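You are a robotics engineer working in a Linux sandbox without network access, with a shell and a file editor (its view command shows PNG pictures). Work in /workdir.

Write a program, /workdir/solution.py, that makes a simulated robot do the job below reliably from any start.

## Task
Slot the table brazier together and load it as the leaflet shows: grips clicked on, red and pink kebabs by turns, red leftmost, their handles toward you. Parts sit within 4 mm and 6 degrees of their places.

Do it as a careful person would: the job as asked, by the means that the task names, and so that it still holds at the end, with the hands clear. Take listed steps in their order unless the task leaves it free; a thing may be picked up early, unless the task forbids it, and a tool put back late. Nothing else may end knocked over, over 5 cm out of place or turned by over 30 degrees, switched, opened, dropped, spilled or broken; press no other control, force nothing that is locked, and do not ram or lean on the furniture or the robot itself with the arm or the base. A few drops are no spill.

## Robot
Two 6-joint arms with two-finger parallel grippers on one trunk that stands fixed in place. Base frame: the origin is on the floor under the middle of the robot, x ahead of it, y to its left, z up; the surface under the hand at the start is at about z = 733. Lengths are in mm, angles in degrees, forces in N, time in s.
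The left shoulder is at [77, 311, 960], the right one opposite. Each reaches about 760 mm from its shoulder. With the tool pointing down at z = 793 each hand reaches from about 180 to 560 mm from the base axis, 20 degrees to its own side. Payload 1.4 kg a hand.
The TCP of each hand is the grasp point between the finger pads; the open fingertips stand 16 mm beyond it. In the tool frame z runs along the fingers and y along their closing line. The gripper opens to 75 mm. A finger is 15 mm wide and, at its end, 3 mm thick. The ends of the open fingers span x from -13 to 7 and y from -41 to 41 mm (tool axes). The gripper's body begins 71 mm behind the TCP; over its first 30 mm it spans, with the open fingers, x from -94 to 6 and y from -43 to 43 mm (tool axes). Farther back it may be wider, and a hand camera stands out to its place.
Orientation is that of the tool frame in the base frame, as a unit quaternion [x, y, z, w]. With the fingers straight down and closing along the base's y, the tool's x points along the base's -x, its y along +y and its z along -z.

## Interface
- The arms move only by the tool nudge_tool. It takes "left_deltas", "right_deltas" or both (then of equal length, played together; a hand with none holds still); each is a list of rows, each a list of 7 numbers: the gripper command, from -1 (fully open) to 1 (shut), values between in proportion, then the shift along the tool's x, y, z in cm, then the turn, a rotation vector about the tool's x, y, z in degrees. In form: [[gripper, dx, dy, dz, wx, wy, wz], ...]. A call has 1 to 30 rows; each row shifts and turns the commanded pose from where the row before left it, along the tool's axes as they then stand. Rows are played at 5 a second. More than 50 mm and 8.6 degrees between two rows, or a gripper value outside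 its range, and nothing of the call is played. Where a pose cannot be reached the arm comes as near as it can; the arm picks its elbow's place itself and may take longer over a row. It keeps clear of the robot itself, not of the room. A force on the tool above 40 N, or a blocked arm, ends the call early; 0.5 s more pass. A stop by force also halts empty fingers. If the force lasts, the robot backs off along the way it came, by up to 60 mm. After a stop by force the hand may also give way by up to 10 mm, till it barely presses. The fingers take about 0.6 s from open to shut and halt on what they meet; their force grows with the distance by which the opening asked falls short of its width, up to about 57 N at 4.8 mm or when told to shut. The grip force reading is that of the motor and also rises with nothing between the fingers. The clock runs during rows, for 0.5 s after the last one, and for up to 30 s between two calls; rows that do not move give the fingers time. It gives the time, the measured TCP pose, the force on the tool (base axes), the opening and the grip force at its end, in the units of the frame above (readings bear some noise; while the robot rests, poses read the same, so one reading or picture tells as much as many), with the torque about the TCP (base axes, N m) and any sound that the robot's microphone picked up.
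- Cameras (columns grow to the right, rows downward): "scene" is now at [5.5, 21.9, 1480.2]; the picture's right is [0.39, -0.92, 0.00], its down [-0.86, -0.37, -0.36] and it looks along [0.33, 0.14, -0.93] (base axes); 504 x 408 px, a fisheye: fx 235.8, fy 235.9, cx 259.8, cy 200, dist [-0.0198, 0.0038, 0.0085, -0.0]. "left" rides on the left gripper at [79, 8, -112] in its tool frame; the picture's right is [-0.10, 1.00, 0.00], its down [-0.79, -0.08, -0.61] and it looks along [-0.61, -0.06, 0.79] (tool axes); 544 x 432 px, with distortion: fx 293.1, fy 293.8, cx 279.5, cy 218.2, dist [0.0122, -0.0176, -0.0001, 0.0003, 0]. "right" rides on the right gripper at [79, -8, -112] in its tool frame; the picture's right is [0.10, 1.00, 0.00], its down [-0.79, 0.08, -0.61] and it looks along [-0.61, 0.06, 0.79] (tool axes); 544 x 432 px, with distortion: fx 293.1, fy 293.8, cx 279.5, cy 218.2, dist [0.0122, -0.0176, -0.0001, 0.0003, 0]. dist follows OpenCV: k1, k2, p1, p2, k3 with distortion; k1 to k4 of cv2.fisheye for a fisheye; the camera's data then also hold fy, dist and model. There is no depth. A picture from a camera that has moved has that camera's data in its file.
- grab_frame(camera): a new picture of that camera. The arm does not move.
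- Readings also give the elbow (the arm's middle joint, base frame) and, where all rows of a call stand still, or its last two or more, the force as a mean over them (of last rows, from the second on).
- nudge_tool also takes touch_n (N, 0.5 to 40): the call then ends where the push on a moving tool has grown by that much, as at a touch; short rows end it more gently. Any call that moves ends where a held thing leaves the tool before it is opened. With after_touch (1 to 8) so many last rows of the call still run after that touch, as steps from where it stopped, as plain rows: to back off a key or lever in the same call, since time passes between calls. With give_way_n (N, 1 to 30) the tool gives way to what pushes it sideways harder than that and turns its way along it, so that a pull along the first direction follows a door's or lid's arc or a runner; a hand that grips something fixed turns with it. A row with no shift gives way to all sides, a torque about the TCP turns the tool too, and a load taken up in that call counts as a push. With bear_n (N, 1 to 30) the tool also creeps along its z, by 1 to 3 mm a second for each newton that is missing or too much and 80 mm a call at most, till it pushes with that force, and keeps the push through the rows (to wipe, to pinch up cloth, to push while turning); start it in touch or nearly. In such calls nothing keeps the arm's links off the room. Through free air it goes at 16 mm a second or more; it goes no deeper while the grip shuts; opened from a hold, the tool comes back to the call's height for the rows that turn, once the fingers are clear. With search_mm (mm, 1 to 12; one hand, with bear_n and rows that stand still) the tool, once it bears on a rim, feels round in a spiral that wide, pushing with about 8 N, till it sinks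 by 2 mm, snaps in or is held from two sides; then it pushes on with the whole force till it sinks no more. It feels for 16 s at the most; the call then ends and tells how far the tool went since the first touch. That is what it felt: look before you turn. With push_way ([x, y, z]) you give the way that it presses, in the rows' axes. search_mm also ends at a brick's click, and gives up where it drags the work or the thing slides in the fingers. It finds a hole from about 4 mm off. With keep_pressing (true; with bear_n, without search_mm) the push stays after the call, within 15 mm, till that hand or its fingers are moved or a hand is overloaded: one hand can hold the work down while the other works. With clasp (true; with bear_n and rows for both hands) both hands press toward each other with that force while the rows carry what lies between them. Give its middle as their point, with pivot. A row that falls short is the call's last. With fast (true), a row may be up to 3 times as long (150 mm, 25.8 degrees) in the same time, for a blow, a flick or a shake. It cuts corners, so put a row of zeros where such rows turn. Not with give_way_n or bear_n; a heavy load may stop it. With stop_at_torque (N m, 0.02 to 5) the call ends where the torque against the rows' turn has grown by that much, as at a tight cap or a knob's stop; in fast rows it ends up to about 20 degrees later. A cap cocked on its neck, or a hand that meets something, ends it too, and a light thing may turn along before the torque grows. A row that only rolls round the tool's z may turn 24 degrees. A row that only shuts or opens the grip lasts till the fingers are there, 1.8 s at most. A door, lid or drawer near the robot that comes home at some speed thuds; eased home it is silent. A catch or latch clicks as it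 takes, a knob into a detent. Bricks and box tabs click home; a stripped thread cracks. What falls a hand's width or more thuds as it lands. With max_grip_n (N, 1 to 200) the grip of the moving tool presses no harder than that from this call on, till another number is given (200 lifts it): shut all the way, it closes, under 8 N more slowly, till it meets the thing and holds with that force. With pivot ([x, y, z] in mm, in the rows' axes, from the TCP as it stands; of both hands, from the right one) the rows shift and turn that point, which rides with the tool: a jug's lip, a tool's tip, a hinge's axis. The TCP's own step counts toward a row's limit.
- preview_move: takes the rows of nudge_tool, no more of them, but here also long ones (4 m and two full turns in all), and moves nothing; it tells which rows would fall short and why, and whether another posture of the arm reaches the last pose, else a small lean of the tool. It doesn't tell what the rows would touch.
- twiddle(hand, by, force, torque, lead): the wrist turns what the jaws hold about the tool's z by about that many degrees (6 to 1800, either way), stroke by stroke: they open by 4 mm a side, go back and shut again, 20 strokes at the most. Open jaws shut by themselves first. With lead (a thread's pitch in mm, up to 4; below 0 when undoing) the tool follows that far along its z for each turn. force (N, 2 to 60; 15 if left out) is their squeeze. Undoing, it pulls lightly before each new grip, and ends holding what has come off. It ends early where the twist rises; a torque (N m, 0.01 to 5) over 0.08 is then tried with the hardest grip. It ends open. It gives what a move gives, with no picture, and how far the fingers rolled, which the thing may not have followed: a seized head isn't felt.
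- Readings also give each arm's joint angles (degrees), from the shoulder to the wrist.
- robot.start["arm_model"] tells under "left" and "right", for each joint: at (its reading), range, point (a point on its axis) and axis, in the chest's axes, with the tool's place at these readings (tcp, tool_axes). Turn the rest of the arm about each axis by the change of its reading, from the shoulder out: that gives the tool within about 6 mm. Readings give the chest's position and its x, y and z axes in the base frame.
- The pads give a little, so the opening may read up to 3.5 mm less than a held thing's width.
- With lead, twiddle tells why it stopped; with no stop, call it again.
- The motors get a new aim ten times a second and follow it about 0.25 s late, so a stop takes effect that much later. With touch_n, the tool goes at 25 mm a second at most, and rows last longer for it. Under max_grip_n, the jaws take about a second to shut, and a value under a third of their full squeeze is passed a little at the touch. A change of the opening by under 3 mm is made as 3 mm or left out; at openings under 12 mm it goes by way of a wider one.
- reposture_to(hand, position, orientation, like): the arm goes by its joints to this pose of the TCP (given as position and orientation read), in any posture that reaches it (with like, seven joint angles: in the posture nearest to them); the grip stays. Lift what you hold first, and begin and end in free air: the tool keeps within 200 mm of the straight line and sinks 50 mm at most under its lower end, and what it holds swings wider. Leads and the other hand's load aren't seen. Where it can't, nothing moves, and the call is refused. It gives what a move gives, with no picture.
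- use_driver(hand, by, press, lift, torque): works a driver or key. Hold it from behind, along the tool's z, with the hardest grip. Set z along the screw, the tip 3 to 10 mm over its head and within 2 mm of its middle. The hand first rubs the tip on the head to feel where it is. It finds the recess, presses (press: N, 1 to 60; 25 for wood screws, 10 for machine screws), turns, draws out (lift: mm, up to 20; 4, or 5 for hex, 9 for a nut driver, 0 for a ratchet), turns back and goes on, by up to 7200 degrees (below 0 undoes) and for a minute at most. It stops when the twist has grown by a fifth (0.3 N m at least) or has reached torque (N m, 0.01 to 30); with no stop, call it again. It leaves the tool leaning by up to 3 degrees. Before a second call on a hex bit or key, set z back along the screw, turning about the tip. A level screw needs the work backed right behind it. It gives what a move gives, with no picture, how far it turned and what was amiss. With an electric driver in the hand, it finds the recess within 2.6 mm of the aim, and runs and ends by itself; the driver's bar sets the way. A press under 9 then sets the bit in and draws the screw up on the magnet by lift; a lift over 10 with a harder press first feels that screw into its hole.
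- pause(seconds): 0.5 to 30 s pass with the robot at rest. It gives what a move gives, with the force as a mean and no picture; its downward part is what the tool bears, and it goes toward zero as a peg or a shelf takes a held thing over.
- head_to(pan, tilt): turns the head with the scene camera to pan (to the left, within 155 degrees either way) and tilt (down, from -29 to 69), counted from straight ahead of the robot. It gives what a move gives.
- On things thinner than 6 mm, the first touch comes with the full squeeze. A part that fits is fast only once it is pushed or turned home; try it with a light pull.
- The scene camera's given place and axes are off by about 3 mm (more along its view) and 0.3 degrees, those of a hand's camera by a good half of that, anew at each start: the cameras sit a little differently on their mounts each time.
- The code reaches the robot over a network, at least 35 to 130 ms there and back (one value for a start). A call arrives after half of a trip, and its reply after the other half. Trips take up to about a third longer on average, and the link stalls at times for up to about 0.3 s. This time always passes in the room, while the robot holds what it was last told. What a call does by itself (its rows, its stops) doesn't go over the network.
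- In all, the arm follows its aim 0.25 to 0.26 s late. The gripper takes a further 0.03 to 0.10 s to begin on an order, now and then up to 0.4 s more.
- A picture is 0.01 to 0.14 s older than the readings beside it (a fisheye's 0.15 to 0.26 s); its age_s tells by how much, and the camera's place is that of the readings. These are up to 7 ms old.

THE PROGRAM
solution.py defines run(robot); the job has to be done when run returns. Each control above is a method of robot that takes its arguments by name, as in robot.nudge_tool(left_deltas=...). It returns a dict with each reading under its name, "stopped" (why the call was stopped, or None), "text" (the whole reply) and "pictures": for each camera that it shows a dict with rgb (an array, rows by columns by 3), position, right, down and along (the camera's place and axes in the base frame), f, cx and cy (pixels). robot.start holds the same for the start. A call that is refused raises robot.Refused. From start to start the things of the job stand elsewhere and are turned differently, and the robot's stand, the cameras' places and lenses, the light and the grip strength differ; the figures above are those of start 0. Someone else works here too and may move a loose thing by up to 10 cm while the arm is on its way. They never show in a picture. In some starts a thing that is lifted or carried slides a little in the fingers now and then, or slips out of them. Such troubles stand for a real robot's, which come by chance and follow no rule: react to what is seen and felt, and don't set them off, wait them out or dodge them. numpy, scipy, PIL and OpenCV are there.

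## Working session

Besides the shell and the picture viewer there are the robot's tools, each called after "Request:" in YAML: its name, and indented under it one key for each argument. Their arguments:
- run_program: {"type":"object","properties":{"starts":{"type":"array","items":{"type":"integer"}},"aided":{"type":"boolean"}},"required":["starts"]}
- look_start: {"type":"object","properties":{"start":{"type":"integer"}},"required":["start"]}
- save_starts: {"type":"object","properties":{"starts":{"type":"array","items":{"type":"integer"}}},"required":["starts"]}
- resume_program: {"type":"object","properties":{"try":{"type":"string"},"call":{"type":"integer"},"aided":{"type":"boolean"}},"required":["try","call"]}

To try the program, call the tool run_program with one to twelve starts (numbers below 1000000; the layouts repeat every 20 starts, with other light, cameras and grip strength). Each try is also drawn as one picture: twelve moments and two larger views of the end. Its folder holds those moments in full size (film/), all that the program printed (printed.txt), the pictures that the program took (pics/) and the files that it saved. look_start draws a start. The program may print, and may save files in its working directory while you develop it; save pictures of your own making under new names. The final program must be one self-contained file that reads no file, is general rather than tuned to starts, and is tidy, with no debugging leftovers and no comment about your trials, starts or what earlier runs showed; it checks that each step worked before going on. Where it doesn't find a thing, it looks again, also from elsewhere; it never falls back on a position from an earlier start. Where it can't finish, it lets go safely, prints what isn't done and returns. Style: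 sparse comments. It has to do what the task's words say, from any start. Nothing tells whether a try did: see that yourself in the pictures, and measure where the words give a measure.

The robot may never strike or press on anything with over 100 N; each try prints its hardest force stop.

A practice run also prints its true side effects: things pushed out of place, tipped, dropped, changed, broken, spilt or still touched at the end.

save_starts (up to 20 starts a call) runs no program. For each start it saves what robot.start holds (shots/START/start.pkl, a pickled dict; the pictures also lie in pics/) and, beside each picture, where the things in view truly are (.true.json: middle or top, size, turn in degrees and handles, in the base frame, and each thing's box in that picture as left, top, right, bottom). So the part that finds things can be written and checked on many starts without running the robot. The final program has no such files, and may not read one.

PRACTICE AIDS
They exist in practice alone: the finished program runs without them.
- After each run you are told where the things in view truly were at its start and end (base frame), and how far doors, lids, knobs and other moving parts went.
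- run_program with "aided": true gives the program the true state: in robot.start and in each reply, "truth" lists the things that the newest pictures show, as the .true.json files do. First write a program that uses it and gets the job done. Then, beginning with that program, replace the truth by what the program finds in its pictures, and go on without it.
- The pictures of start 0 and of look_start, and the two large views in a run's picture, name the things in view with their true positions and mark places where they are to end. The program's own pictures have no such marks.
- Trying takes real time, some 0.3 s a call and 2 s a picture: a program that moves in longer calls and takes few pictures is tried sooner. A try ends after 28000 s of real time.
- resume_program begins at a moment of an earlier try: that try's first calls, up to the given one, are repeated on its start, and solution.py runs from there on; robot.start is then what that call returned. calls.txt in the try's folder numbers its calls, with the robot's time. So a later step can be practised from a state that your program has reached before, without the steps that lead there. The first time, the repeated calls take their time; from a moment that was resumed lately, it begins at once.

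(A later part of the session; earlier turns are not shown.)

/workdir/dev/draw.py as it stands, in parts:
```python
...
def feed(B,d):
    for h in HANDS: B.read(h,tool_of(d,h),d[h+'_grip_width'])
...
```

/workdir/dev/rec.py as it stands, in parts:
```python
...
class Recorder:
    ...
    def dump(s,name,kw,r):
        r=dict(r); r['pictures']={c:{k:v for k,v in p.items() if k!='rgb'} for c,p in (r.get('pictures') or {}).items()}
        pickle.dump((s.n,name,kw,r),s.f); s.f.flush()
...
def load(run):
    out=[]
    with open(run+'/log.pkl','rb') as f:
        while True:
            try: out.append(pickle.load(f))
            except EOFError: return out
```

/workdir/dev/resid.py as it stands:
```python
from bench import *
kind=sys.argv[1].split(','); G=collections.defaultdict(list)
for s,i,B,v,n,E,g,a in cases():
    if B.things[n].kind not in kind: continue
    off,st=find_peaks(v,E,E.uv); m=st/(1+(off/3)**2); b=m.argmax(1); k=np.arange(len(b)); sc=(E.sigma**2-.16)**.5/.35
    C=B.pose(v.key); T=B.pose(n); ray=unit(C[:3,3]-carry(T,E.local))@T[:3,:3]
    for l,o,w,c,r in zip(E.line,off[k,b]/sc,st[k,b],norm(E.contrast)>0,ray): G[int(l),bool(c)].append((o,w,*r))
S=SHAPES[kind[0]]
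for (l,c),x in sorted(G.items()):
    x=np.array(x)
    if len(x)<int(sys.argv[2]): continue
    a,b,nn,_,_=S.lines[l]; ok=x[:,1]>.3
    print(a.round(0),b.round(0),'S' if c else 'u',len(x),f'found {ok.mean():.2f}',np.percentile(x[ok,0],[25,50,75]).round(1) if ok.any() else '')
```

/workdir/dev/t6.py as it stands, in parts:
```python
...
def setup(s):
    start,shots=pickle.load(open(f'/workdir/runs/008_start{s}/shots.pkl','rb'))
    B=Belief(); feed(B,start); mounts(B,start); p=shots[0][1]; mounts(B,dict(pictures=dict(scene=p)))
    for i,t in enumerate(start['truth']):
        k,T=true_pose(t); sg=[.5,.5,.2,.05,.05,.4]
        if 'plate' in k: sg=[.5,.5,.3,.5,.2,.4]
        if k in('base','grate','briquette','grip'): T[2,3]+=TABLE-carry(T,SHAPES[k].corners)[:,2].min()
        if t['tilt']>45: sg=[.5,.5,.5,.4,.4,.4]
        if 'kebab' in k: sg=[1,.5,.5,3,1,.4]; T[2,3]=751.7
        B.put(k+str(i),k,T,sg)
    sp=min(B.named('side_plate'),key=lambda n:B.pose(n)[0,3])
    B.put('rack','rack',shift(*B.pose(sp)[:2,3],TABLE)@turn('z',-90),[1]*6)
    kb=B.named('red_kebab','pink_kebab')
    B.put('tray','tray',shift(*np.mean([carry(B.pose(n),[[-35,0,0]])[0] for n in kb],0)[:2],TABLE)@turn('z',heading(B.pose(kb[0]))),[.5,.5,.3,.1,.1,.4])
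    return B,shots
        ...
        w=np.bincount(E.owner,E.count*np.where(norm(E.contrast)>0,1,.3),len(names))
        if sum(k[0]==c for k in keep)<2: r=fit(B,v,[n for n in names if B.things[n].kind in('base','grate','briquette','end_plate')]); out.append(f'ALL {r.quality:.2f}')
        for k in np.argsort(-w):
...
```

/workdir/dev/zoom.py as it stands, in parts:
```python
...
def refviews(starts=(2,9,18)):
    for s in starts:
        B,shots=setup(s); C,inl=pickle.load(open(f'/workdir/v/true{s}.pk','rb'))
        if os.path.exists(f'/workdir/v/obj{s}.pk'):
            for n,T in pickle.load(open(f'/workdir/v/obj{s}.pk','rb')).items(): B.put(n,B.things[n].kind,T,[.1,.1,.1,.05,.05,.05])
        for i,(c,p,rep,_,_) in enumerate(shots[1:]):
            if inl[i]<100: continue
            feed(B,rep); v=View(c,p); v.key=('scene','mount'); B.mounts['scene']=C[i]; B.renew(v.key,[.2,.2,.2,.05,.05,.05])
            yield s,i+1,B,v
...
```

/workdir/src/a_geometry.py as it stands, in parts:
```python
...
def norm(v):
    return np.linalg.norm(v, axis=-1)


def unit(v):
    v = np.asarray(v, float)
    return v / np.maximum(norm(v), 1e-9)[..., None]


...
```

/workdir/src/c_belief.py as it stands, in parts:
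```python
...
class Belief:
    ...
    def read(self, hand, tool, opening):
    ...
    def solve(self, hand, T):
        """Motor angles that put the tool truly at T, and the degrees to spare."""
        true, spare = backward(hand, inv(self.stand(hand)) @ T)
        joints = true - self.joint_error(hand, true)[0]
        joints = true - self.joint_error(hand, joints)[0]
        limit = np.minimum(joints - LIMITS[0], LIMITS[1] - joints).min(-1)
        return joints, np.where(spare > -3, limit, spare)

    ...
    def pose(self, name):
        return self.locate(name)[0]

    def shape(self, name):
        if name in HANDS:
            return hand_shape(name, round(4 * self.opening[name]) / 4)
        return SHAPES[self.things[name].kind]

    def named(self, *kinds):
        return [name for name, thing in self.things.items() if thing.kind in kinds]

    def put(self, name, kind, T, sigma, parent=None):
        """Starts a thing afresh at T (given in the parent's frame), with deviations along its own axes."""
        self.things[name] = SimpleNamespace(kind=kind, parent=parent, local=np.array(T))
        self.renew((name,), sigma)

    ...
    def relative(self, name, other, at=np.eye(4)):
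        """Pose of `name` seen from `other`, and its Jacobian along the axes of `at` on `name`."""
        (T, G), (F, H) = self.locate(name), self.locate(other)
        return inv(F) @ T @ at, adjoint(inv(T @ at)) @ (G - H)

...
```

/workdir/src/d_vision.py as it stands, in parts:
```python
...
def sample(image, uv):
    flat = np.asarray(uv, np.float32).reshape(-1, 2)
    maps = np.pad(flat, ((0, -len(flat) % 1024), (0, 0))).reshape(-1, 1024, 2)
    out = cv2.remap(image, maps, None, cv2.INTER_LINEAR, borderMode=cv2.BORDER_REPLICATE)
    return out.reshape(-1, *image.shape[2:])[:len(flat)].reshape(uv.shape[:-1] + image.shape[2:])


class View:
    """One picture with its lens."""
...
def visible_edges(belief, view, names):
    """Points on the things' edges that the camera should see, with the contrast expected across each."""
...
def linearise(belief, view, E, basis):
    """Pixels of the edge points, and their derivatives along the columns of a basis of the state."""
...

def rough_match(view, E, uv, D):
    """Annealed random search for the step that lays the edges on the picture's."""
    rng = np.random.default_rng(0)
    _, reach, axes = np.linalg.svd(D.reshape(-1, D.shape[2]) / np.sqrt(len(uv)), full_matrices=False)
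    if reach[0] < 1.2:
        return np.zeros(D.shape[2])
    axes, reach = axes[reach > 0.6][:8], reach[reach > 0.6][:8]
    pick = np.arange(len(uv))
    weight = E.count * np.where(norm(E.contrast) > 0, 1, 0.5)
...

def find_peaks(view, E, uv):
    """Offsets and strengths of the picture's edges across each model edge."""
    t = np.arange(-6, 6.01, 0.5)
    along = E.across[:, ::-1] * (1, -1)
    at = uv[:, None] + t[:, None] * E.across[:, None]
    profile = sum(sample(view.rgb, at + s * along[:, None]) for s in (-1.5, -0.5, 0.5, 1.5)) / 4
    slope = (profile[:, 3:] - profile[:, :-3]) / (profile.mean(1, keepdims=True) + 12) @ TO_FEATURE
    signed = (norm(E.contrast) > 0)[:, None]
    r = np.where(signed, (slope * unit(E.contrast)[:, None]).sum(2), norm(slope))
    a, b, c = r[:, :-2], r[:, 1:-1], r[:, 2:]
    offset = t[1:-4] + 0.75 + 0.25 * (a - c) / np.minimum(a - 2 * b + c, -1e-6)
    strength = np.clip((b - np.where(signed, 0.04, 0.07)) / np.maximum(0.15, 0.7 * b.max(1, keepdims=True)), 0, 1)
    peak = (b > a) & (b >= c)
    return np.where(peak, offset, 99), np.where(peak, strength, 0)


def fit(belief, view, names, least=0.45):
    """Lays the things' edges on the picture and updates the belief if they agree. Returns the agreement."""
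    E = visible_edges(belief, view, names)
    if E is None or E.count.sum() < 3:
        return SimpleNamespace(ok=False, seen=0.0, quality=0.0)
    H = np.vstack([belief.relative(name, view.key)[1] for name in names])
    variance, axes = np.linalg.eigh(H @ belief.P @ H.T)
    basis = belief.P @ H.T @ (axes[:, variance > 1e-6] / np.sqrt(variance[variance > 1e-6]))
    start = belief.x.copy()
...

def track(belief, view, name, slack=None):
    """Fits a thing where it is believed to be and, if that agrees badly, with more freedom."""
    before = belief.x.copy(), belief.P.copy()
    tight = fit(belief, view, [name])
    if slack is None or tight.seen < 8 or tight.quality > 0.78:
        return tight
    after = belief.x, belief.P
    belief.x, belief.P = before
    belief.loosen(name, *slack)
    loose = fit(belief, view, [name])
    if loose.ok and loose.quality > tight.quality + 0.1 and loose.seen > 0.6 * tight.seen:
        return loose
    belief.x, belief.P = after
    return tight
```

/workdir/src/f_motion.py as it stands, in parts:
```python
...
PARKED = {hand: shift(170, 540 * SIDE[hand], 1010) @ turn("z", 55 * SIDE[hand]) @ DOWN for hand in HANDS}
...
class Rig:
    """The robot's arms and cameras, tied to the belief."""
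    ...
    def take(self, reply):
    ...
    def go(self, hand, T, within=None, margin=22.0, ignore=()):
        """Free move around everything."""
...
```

View /workdir/v/o.png

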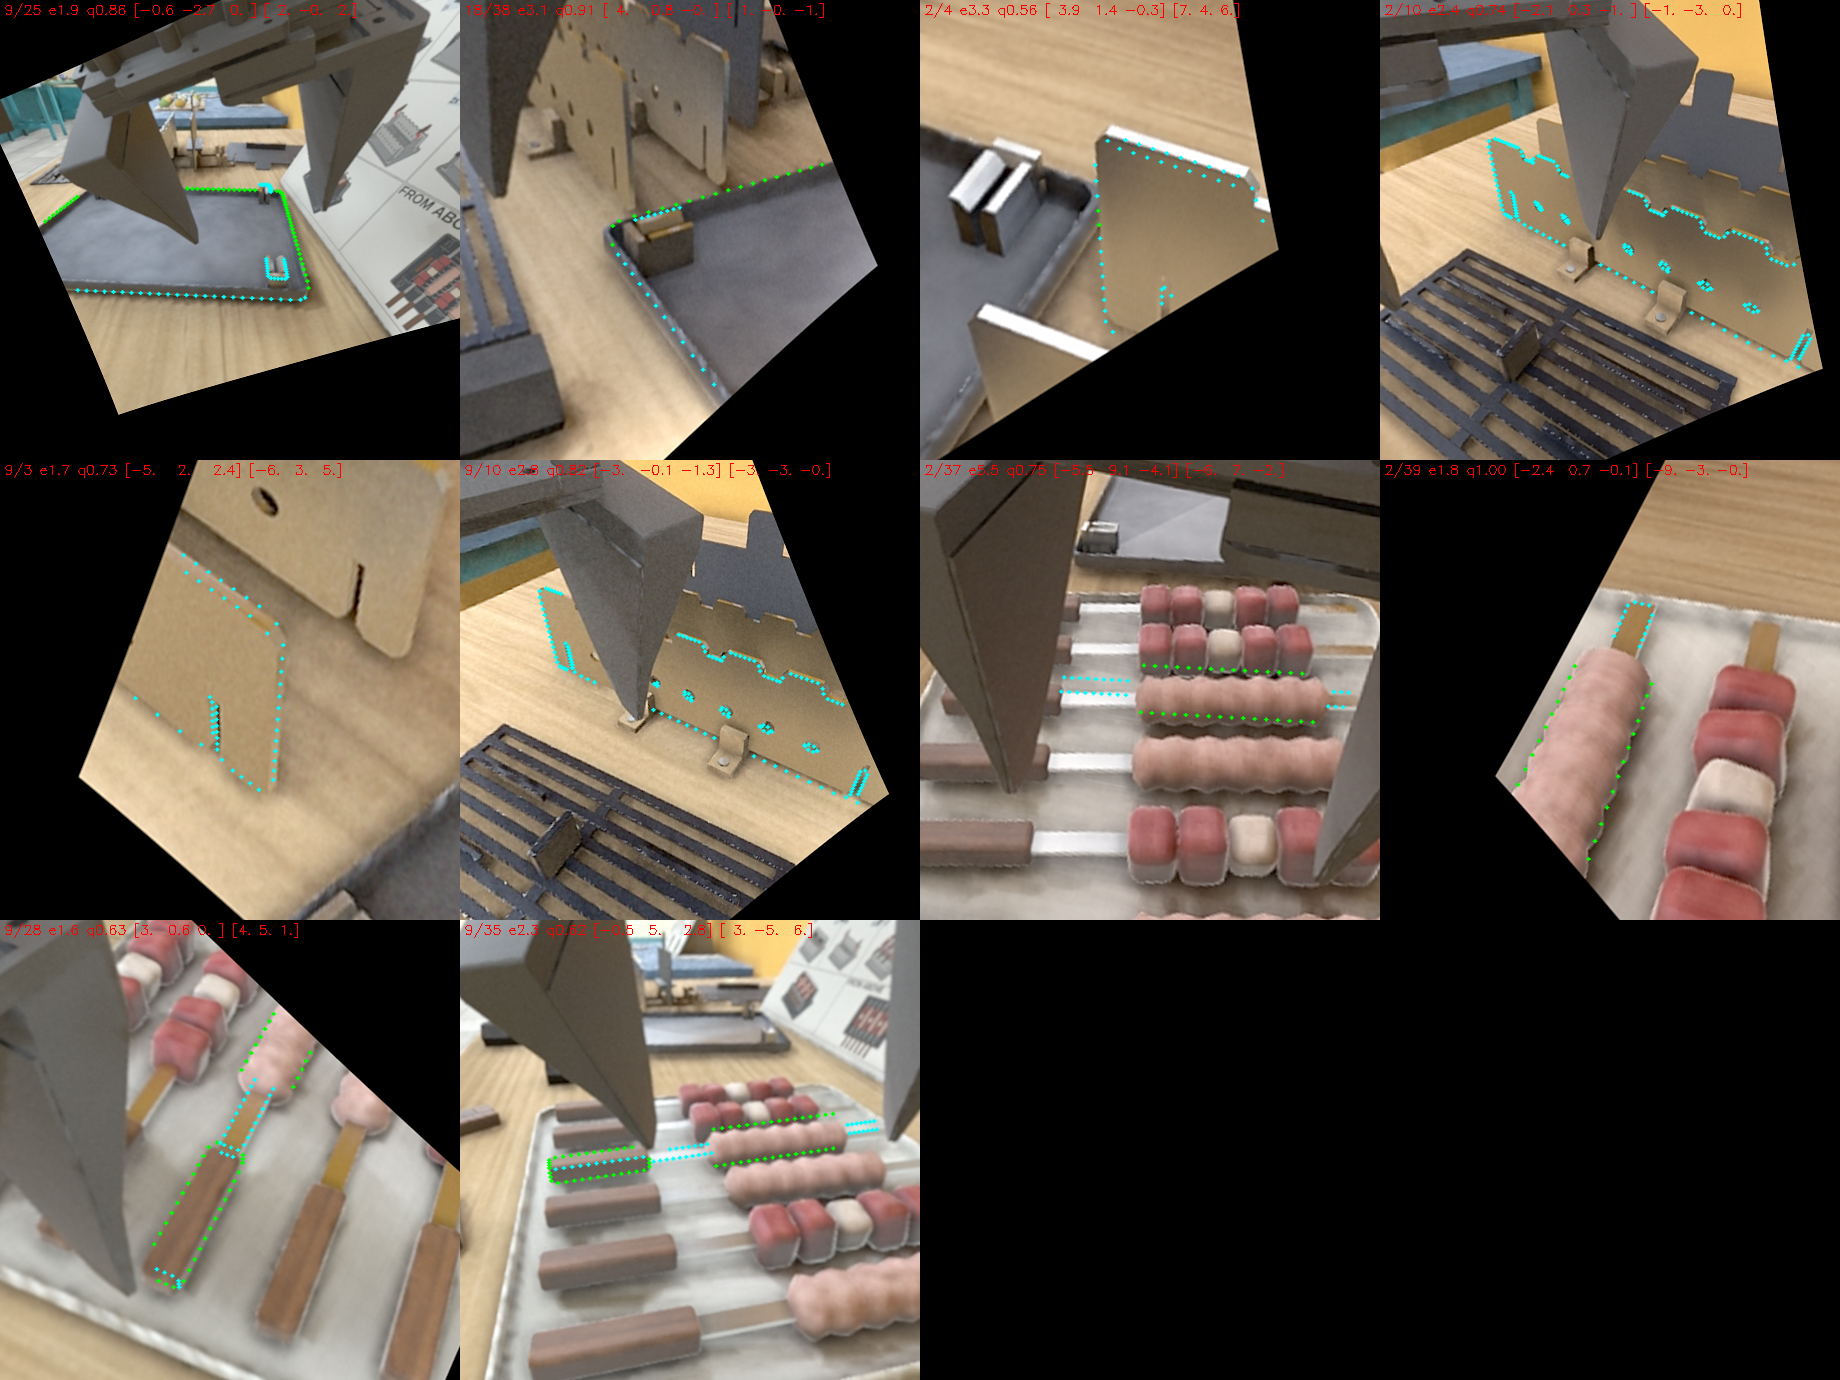

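```bash
cd /workdir && python3 - <<'E'
p='src/d_vision.py'; s=open(p).read()
a=s.index('def rough_match'); b=s.index('def find_peaks')
s=s[:a]+'''def rough_matches(view, E, uv, D):
    """Annealed random search for steps that lay the edges on the picture's; the best few that differ."""
    rng = np.random.default_rng(0)
    _, reach, axes = np.linalg.svd(D.reshape(-1, D.shape[2]) / np.sqrt(len(uv)), full_matrices=False)
    if reach[0] < 1.0:
        return np.zeros((1, D.shape[2]))
    axes, reach = axes[reach > 0.5][:8], reach[reach > 0.5][:8]
    weight = E.count * np.where(norm(E.contrast) > 0, 1, 0.6)
    pick = np.searchsorted(np.cumsum(weight), (np.arange(200) + 0.5) * weight.sum() / 200)
    pick, times = np.unique(pick, return_counts=True)
    weight = times / 200 * min(weight.sum(), 40) * 1.5
    move = (D[pick] @ axes.T).astype(np.float32).reshape(-1, len(axes))
    signed, way = norm(E.contrast[pick]) > 0, (unit(E.contrast[pick]) / 0.35).astype(np.float32)
    scale = float(np.clip(reach[0] / 3, 1.3, 7))
    z = rng.normal(size=(int(np.clip(60 * np.prod(1 + reach / scale), 400, 9000)), len(axes))) * 1.25
    z[0] = 0
    while True:
        soft = cv2.GaussianBlur(view.features, (0, 0), scale * 0.55)
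        at = uv[pick].astype(np.float32) + (z.astype(np.float32) @ move.T).reshape(len(z), -1, 2)
        off = (E.across[pick] * scale).astype(np.float32)
        step = sample(soft, at + off) - sample(soft, at - off)
        fit = np.tanh(np.where(signed, np.einsum("pnc,nc->pn", step, way),
                               np.sqrt(np.einsum("pnc,pnc->pn", step, step)) / 0.35))
        z = z[np.argsort(0.35 * (z ** 2).sum(1) - fit @ weight)]
        best = []
        while len(z) and len(best) < 30:
            best.append(z[0])
            z = z[norm((z - z[0]) * reach) > (2.0 if scale == 1 else 0.8 * scale)]
        if scale == 1:
            return np.array(best[:4]) @ axes
        scale = max(scale / 1.45, 1)
        z = np.repeat(best, 8 + 120 // np.arange(2, len(best) + 2), 0)
        z = np.vstack([best, z + rng.normal(size=z.shape) * np.minimum(scale / reach / 2, 0.6)])


'''+s[b:]
a=s.index('def fit('); b=s.index('def track')
s=s[:a]+'''def refine(belief, view, E, start, basis, z):
    """Robust least squares from one rough match."""
    for widths in ((1.8, 1.5, 1.3), (1.3, 1.1, 1.0), (1.0, 0.9, 0.9)):
        belief.x = start + basis @ z
        if widths[0] > 1.5:
            E = visible_edges(belief, view, E.names) or E
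        uv, D = linearise(belief, view, E, basis)
        J = np.einsum("nk,nkr->nr", E.across, D)
        offset, strength = find_peaks(view, E, uv)
        origin, index = z, np.arange(len(uv))
        for width in widths:
            miss = offset - (J @ (z - origin))[:, None]
            match = strength / (1 + (miss / (width * E.sigma[:, None] / 0.6)) ** 2) ** 2
            best = match.argmax(1)
            weight = match[index, best] * E.count / E.sigma ** 2
            information = np.eye(len(z)) + (J.T * weight) @ J
            z = np.linalg.solve(information, (J.T * weight) @ (offset[index, best] + J @ origin))
    agree = (np.minimum(2 * strength, 1) * (np.abs(miss) < 2 * E.sigma[:, None])).max(1)
    share = E.count * np.where(norm(E.contrast) > 0, 1, 0.5)
    close = (agree + match[index, best]) @ share / share.sum() / 2
    return SimpleNamespace(z=z, spread=np.linalg.inv(information), seen=E.count.sum(), close=close,
                           quality=agree @ share / share.sum())


def fit(belief, view, names, least=0.55):
    """Lays the things' edges on the picture and updates the belief if they agree."""
    E = visible_edges(belief, view, names)
    if E is None or E.count.sum() < 3:
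        return SimpleNamespace(ok=False, seen=0.0, quality=0.0, step=0.0)
    H = np.vstack([belief.relative(name, view.key)[1] for name in names])
    variance, axes = np.linalg.eigh(H @ belief.P @ H.T)
    basis = belief.P @ H.T @ (axes[:, variance > 1e-6] / np.sqrt(variance[variance > 1e-6]))
    start, seen = belief.x.copy(), E.count.sum()
    modes = [refine(belief, view, E, start, basis, z) for z in rough_matches(view, E, *linearise(belief, view, E, basis))]
    score = np.array([min(10 + 1.5 * seen, 70) * m.close * min(m.seen / seen, 1) ** 0.3 - m.z @ m.z / 2 for m in modes])
    best, odds = modes[score.argmax()], np.exp(score - score.max())
    best.step = norm(best.z)
    best.ok = best.quality > least and best.step < 6.5
    belief.x = start + basis @ best.z * best.ok
    if best.ok:
        doubt = sum(p * np.outer(m.z - best.z, m.z - best.z) for p, m in zip(odds / odds.sum(), modes))
        belief.P -= basis @ (np.eye(len(best.z)) - best.spread - doubt) @ basis.T
    return best


'''+s[b:]
open(p,'w').write(s)
E
cd dev; python3 bench.py
cat > lock.py <<'E'
"first lock from every view, with the full arm uncertainty"
from t6 import *
for s in (2,9,18):
    B,shots=setup(s); C,inl=pickle.load(open(f'/workdir/v/true{s}.pk','rb'))
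    for n,T in pickle.load(open(f'/workdir/v/obj{s}.pk','rb')).items(): B.put(n,B.things[n].kind,T,[1.5,1.5,.3,.1,.1,.7])
    out=[]; t0=time.time()
    for i,(c,p,rep,_,_) in enumerate(shots[1:]):
        if inl[i]<100: continue
        A=pickle.loads(pickle.dumps(B)); feed(A,rep); v=View(c,p); e0=gap(A.pose(v.key),C[i])
        r=fit(A,v,A.named('base','grate','briquette','end_plate','tray','grip'),0); e=gap(A.pose(v.key),C[i])
        out.append(f'{"BAD" if e[1]>1.5 else ""}{i+1}:{r.seen:.0f}/{r.quality:.2f}/{e[1]:.1f}')
    print(s,' '.join(out),time.time()-t0)
E
python3 lock.py
```

```text
base        n  57 px 0.30 fail 0.02 q [0.84 0.92 0.94] q of fails [0.93] neg [0.24 0.56 0.91]
briquette   n  63 px 0.17 fail 0.00 q [0.9  0.95 0.97] q of fails [] neg [0.13 0.36 0.52]
side_plate  n  55 px 0.37 fail 0.07 q [0.75 0.82 0.85] q of fails [0.67 0.76 0.78] neg [0.35 0.59 0.97]
grate       n  26 px 0.42 fail 0.15 q [0.55 0.69 0.82] q of fails [0.67 0.72 0.72] neg [0.34 0.52 0.76]
end_plate   n  22 px 0.47 fail 0.14 q [0.6  0.75 0.78] q of fails [0.57 0.72 0.85] neg [0.17 0.35 0.55]
red_kebab   n  57 px 0.57 fail 0.07 q [0.69 0.76 0.82] q of fails [0.65 0.75 0.82] neg [0.32 0.57 0.98]
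pink_kebab  n  39 px 0.49 fail 0.08 q [0.72 0.77 0.88] q of fails [0.7  0.77 1.  ] neg [0.31 0.8  0.94]
grip        n  30 px 0.41 fail 0.03 q [0.8  0.85 0.86] q of fails [0.74] neg [0.11 0.22 0.34]
tray        n  26 px 1.03 fail 0.35 q [0.81 0.91 0.99] q of fails [1. 1. 1.] neg [0.2  0.58 0.94]
63.279454946517944
2 1:56/0.96/0.1 2:70/0.87/0.1 3:70/0.96/0.0 4:69/0.93/0.1 5:58/0.93/0.1 6:78/0.88/0.6 7:68/0.59/1.0 8:93/0.68/0.4 9:60/0.66/0.6 10:157/0.76/0.7 11:184/0.80/0.4 12:74/0.96/0.1 13:104/0.86/0.2 14:113/0.69/0.5 BAD15:77/0.61/3.0 16:100/0.75/0.1 BAD17:41/0.67/4.1 18:110/0.78/0.6 19:48/0.84/0.7 20:89/0.86/0.2 21:89/0.84/0.1 22:123/0.71/0.2 23:149/0.81/0.2 24:69/0.85/0.1 25:81/0.91/0.3 26:57/0.96/0.3 27:66/0.97/0.1 28:42/0.84/0.7 29:77/0.94/0.3 30:42/0.93/0.7 31:83/0.84/0.2 32:24/0.92/0.4 33:55/0.88/0.3 34:67/0.78/0.6 37:42/0.93/0.6 38:96/0.86/0.2 39:11/1.00/0.7 40:129/0.75/0.0 41:63/0.94/0.2 12.308969020843506
9 1:91/0.95/0.2 2:61/0.90/0.2 3:63/0.89/0.1 4:87/0.96/0.2 5:61/0.91/0.2 6:93/0.90/0.3 7:75/0.91/0.1 8:98/0.84/1.2 9:88/0.94/0.1 10:146/0.83/0.2 11:175/0.88/0.4 12:58/0.95/0.2 13:81/0.96/0.2 14:97/0.67/0.7 15:60/0.79/0.4 16:130/0.78/0.1 17:183/0.79/0.3 18:153/0.76/0.1 19:69/0.82/0.2 20:151/0.79/0.1 21:152/0.80/0.2 22:162/0.76/0.1 23:80/0.84/0.2 25:64/0.71/0.2 27:51/0.94/0.2 28:37/0.89/0.3 29:76/0.81/0.2 30:80/0.88/0.2 31:39/0.85/0.2 32:42/0.92/0.3 33:55/0.93/0.2 34:38/0.92/0.2 35:73/0.83/0.2 38:114/0.81/0.2 39:57/0.92/0.2 18.90411925315857
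18 1:78/0.93/0.3 2:84/0.93/0.2 4:75/0.91/0.2 6:55/0.84/0.2 8:69/0.66/0.5 10:197/0.69/0.2 11:182/0.68/0.5 12:153/0.89/0.2 13:133/0.71/0.1 14:78/0.64/0.5 15:97/0.62/0.8 16:69/0.75/0.6 17:43/0.67/0.6 18:75/0.87/0.2 19:167/0.77/0.3 21:180/0.80/0.1 22:117/0.87/0.2 23:107/0.86/0.2 25:88/0.88/0.4 27:55/0.96/0.2 28:40/0.88/1.0 29:97/0.89/0.3 30:91/0.92/0.1 31:46/0.92/0.2 33:45/0.84/0.7 38:158/0.89/0.1 39:93/0.91/0.2 10.82688307762146
```

```bash
cd /workdir
python3 - <<'E'
import pickle,glob,numpy as np
for s in list(range(24))+[36,37,1000,1001,50017]:
    d=pickle.load(open(f'shots/{s}/start.pkl','rb')); print(s,np.round(d['left_position']),np.round(d['right_position']),np.round(d['left_orientation'],1),d['head pan, tilt'],end=' | ' if s%2==0 else '\n')
E
cat > solution.py <<'E'
import sys; sys.path[:0]=['/workdir/src','/workdir/dev']
from f_motion import *
import pickle
def run(robot):
    R=Rig(robot)
    for h in HANDS: R.go(h,PARKED[h])
    R.take(robot.head_to(pan=0,tilt=58))
    p=robot.grab_frame(camera='scene')
    pickle.dump((p['pictures']['scene'],{k:v for k,v in R.reply.items() if k!='pictures'},p.get('truth'),robot.start['truth']),open('scene.pkl','wb'))
E
```

```text
0 [259. 463. 996.] [ 352. -180.  951.] [-0.  1.  0. -0.] [23.1, 68.8] | 1 [272.  26. 952.] [ 203. -518.  987.] [0. 1. 0. 0.] [-4.6, 68.8]
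2 [293. 409. 984.] [ 376. -257.  951.] [-0.  1.  0. -0.] [13.7, 68.8] | 3 [ 262.  457. 1014.] [ 324. -528.  951.] [-0.  1.  0. -0.] [30.4, 52.5]
4 [ 292.  164. 1008.] [ 358. -165.  951.] [0. 1. 0. 0.] [17.1, 68.8] | 5 [271.  34. 951.] [ 341. -261.  951.] [0. 1. 0. 0.] [10.0, 68.8]
6 [307. 134. 994.] [ 359. -166.  951.] [0. 1. 0. 0.] [4.6, 55.7] | 7 [327. 223. 952.] [ 284. -429.  984.] [0. 1. 0. 0.] [1.1, 68.8]
8 [279. 432. 978.] [ 356. -170.  951.] [-0.  1.  0. -0.] [13.3, 49.0] | 9 [274. 441. 982.] [ 347. -188.  952.] [-0.  1.  0.  0.] [-13.5, 63.6]
10 [255. 469. 991.] [323. -91. 951.] [-0.  1.  0. -0.] [21.0, 46.4] | 11 [315. 541. 953.] [ 313. -114.  981.] [-0.  1.  0.  0.] [17.5, 68.8]
12 [273.  23. 952.] [ 315. -239. 1016.] [0. 1. 0. 0.] [0.0, 53.8] | 13 [321. 535. 951.] [ 264. -453.  989.] [-0.  1.  0. -0.] [9.2, 59.2]
14 [329. 521. 950.] [ 302. -142.  972.] [-0.  1.  0.  0.] [27.1, 46.1] | 15 [341. 509. 953.] [ 249. -471. 1011.] [-0.  1.  0.  0.] [-2.7, 42.3]
16 [ 311.  123. 1004.] [ 308. -130.  952.] [ 0.  1. -0.  0.] [-14.0, 48.3] | 17 [320. 531. 952.] [ 308. -129.  951.] [-0.  1.  0.  0.] [-8.3, 68.8]
18 [359. 482. 949.] [ 234. -490. 1025.] [-0.  1.  0. -0.] [-6.1, 48.7] | 19 [284. 429. 951.] [ 318. -234. 1001.] [-0.  1.  0. -0.] [-2.2, 63.6]
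20 [258. 463. 975.] [ 301. -143. 1002.] [-0.  1.  0. -0.] [11.5, 68.8] | 21 [272.  30. 952.] [ 248. -598.  952.] [0. 1. 0. 0.] [0.2, 54.7]
22 [273.  29. 951.] [ 333. -212.  951.] [ 0.  1. -0.  0.] [-7.4, 57.3] | 23 [361. 160. 951.] [ 307. -131. 1006.] [ 0.  1. -0.  0.] [5.5, 68.8]
36 [350. 497. 950.] [ 338. -205.  952.] [-0.  1.  0.  0.] [7.8, 48.8] | 37 [372. 207. 952.] [ 313. -116.  951.] [ 0.  1. -0. -0.] [28.9, 67.5]
1000 [ 296.  158. 1000.] [ 261. -458. 1019.] [0. 1. 0. 0.] [-0.2, 60.6] | 1001 [273.   4. 952.] [ 248. -596.  952.] [0. 1. 0. 0.] [0.0, 68.8]
50017 [349. 184. 952.] [ 319. -101.  951.] [ 0.  1.  0. -0.] [16.4, 44.2]
```

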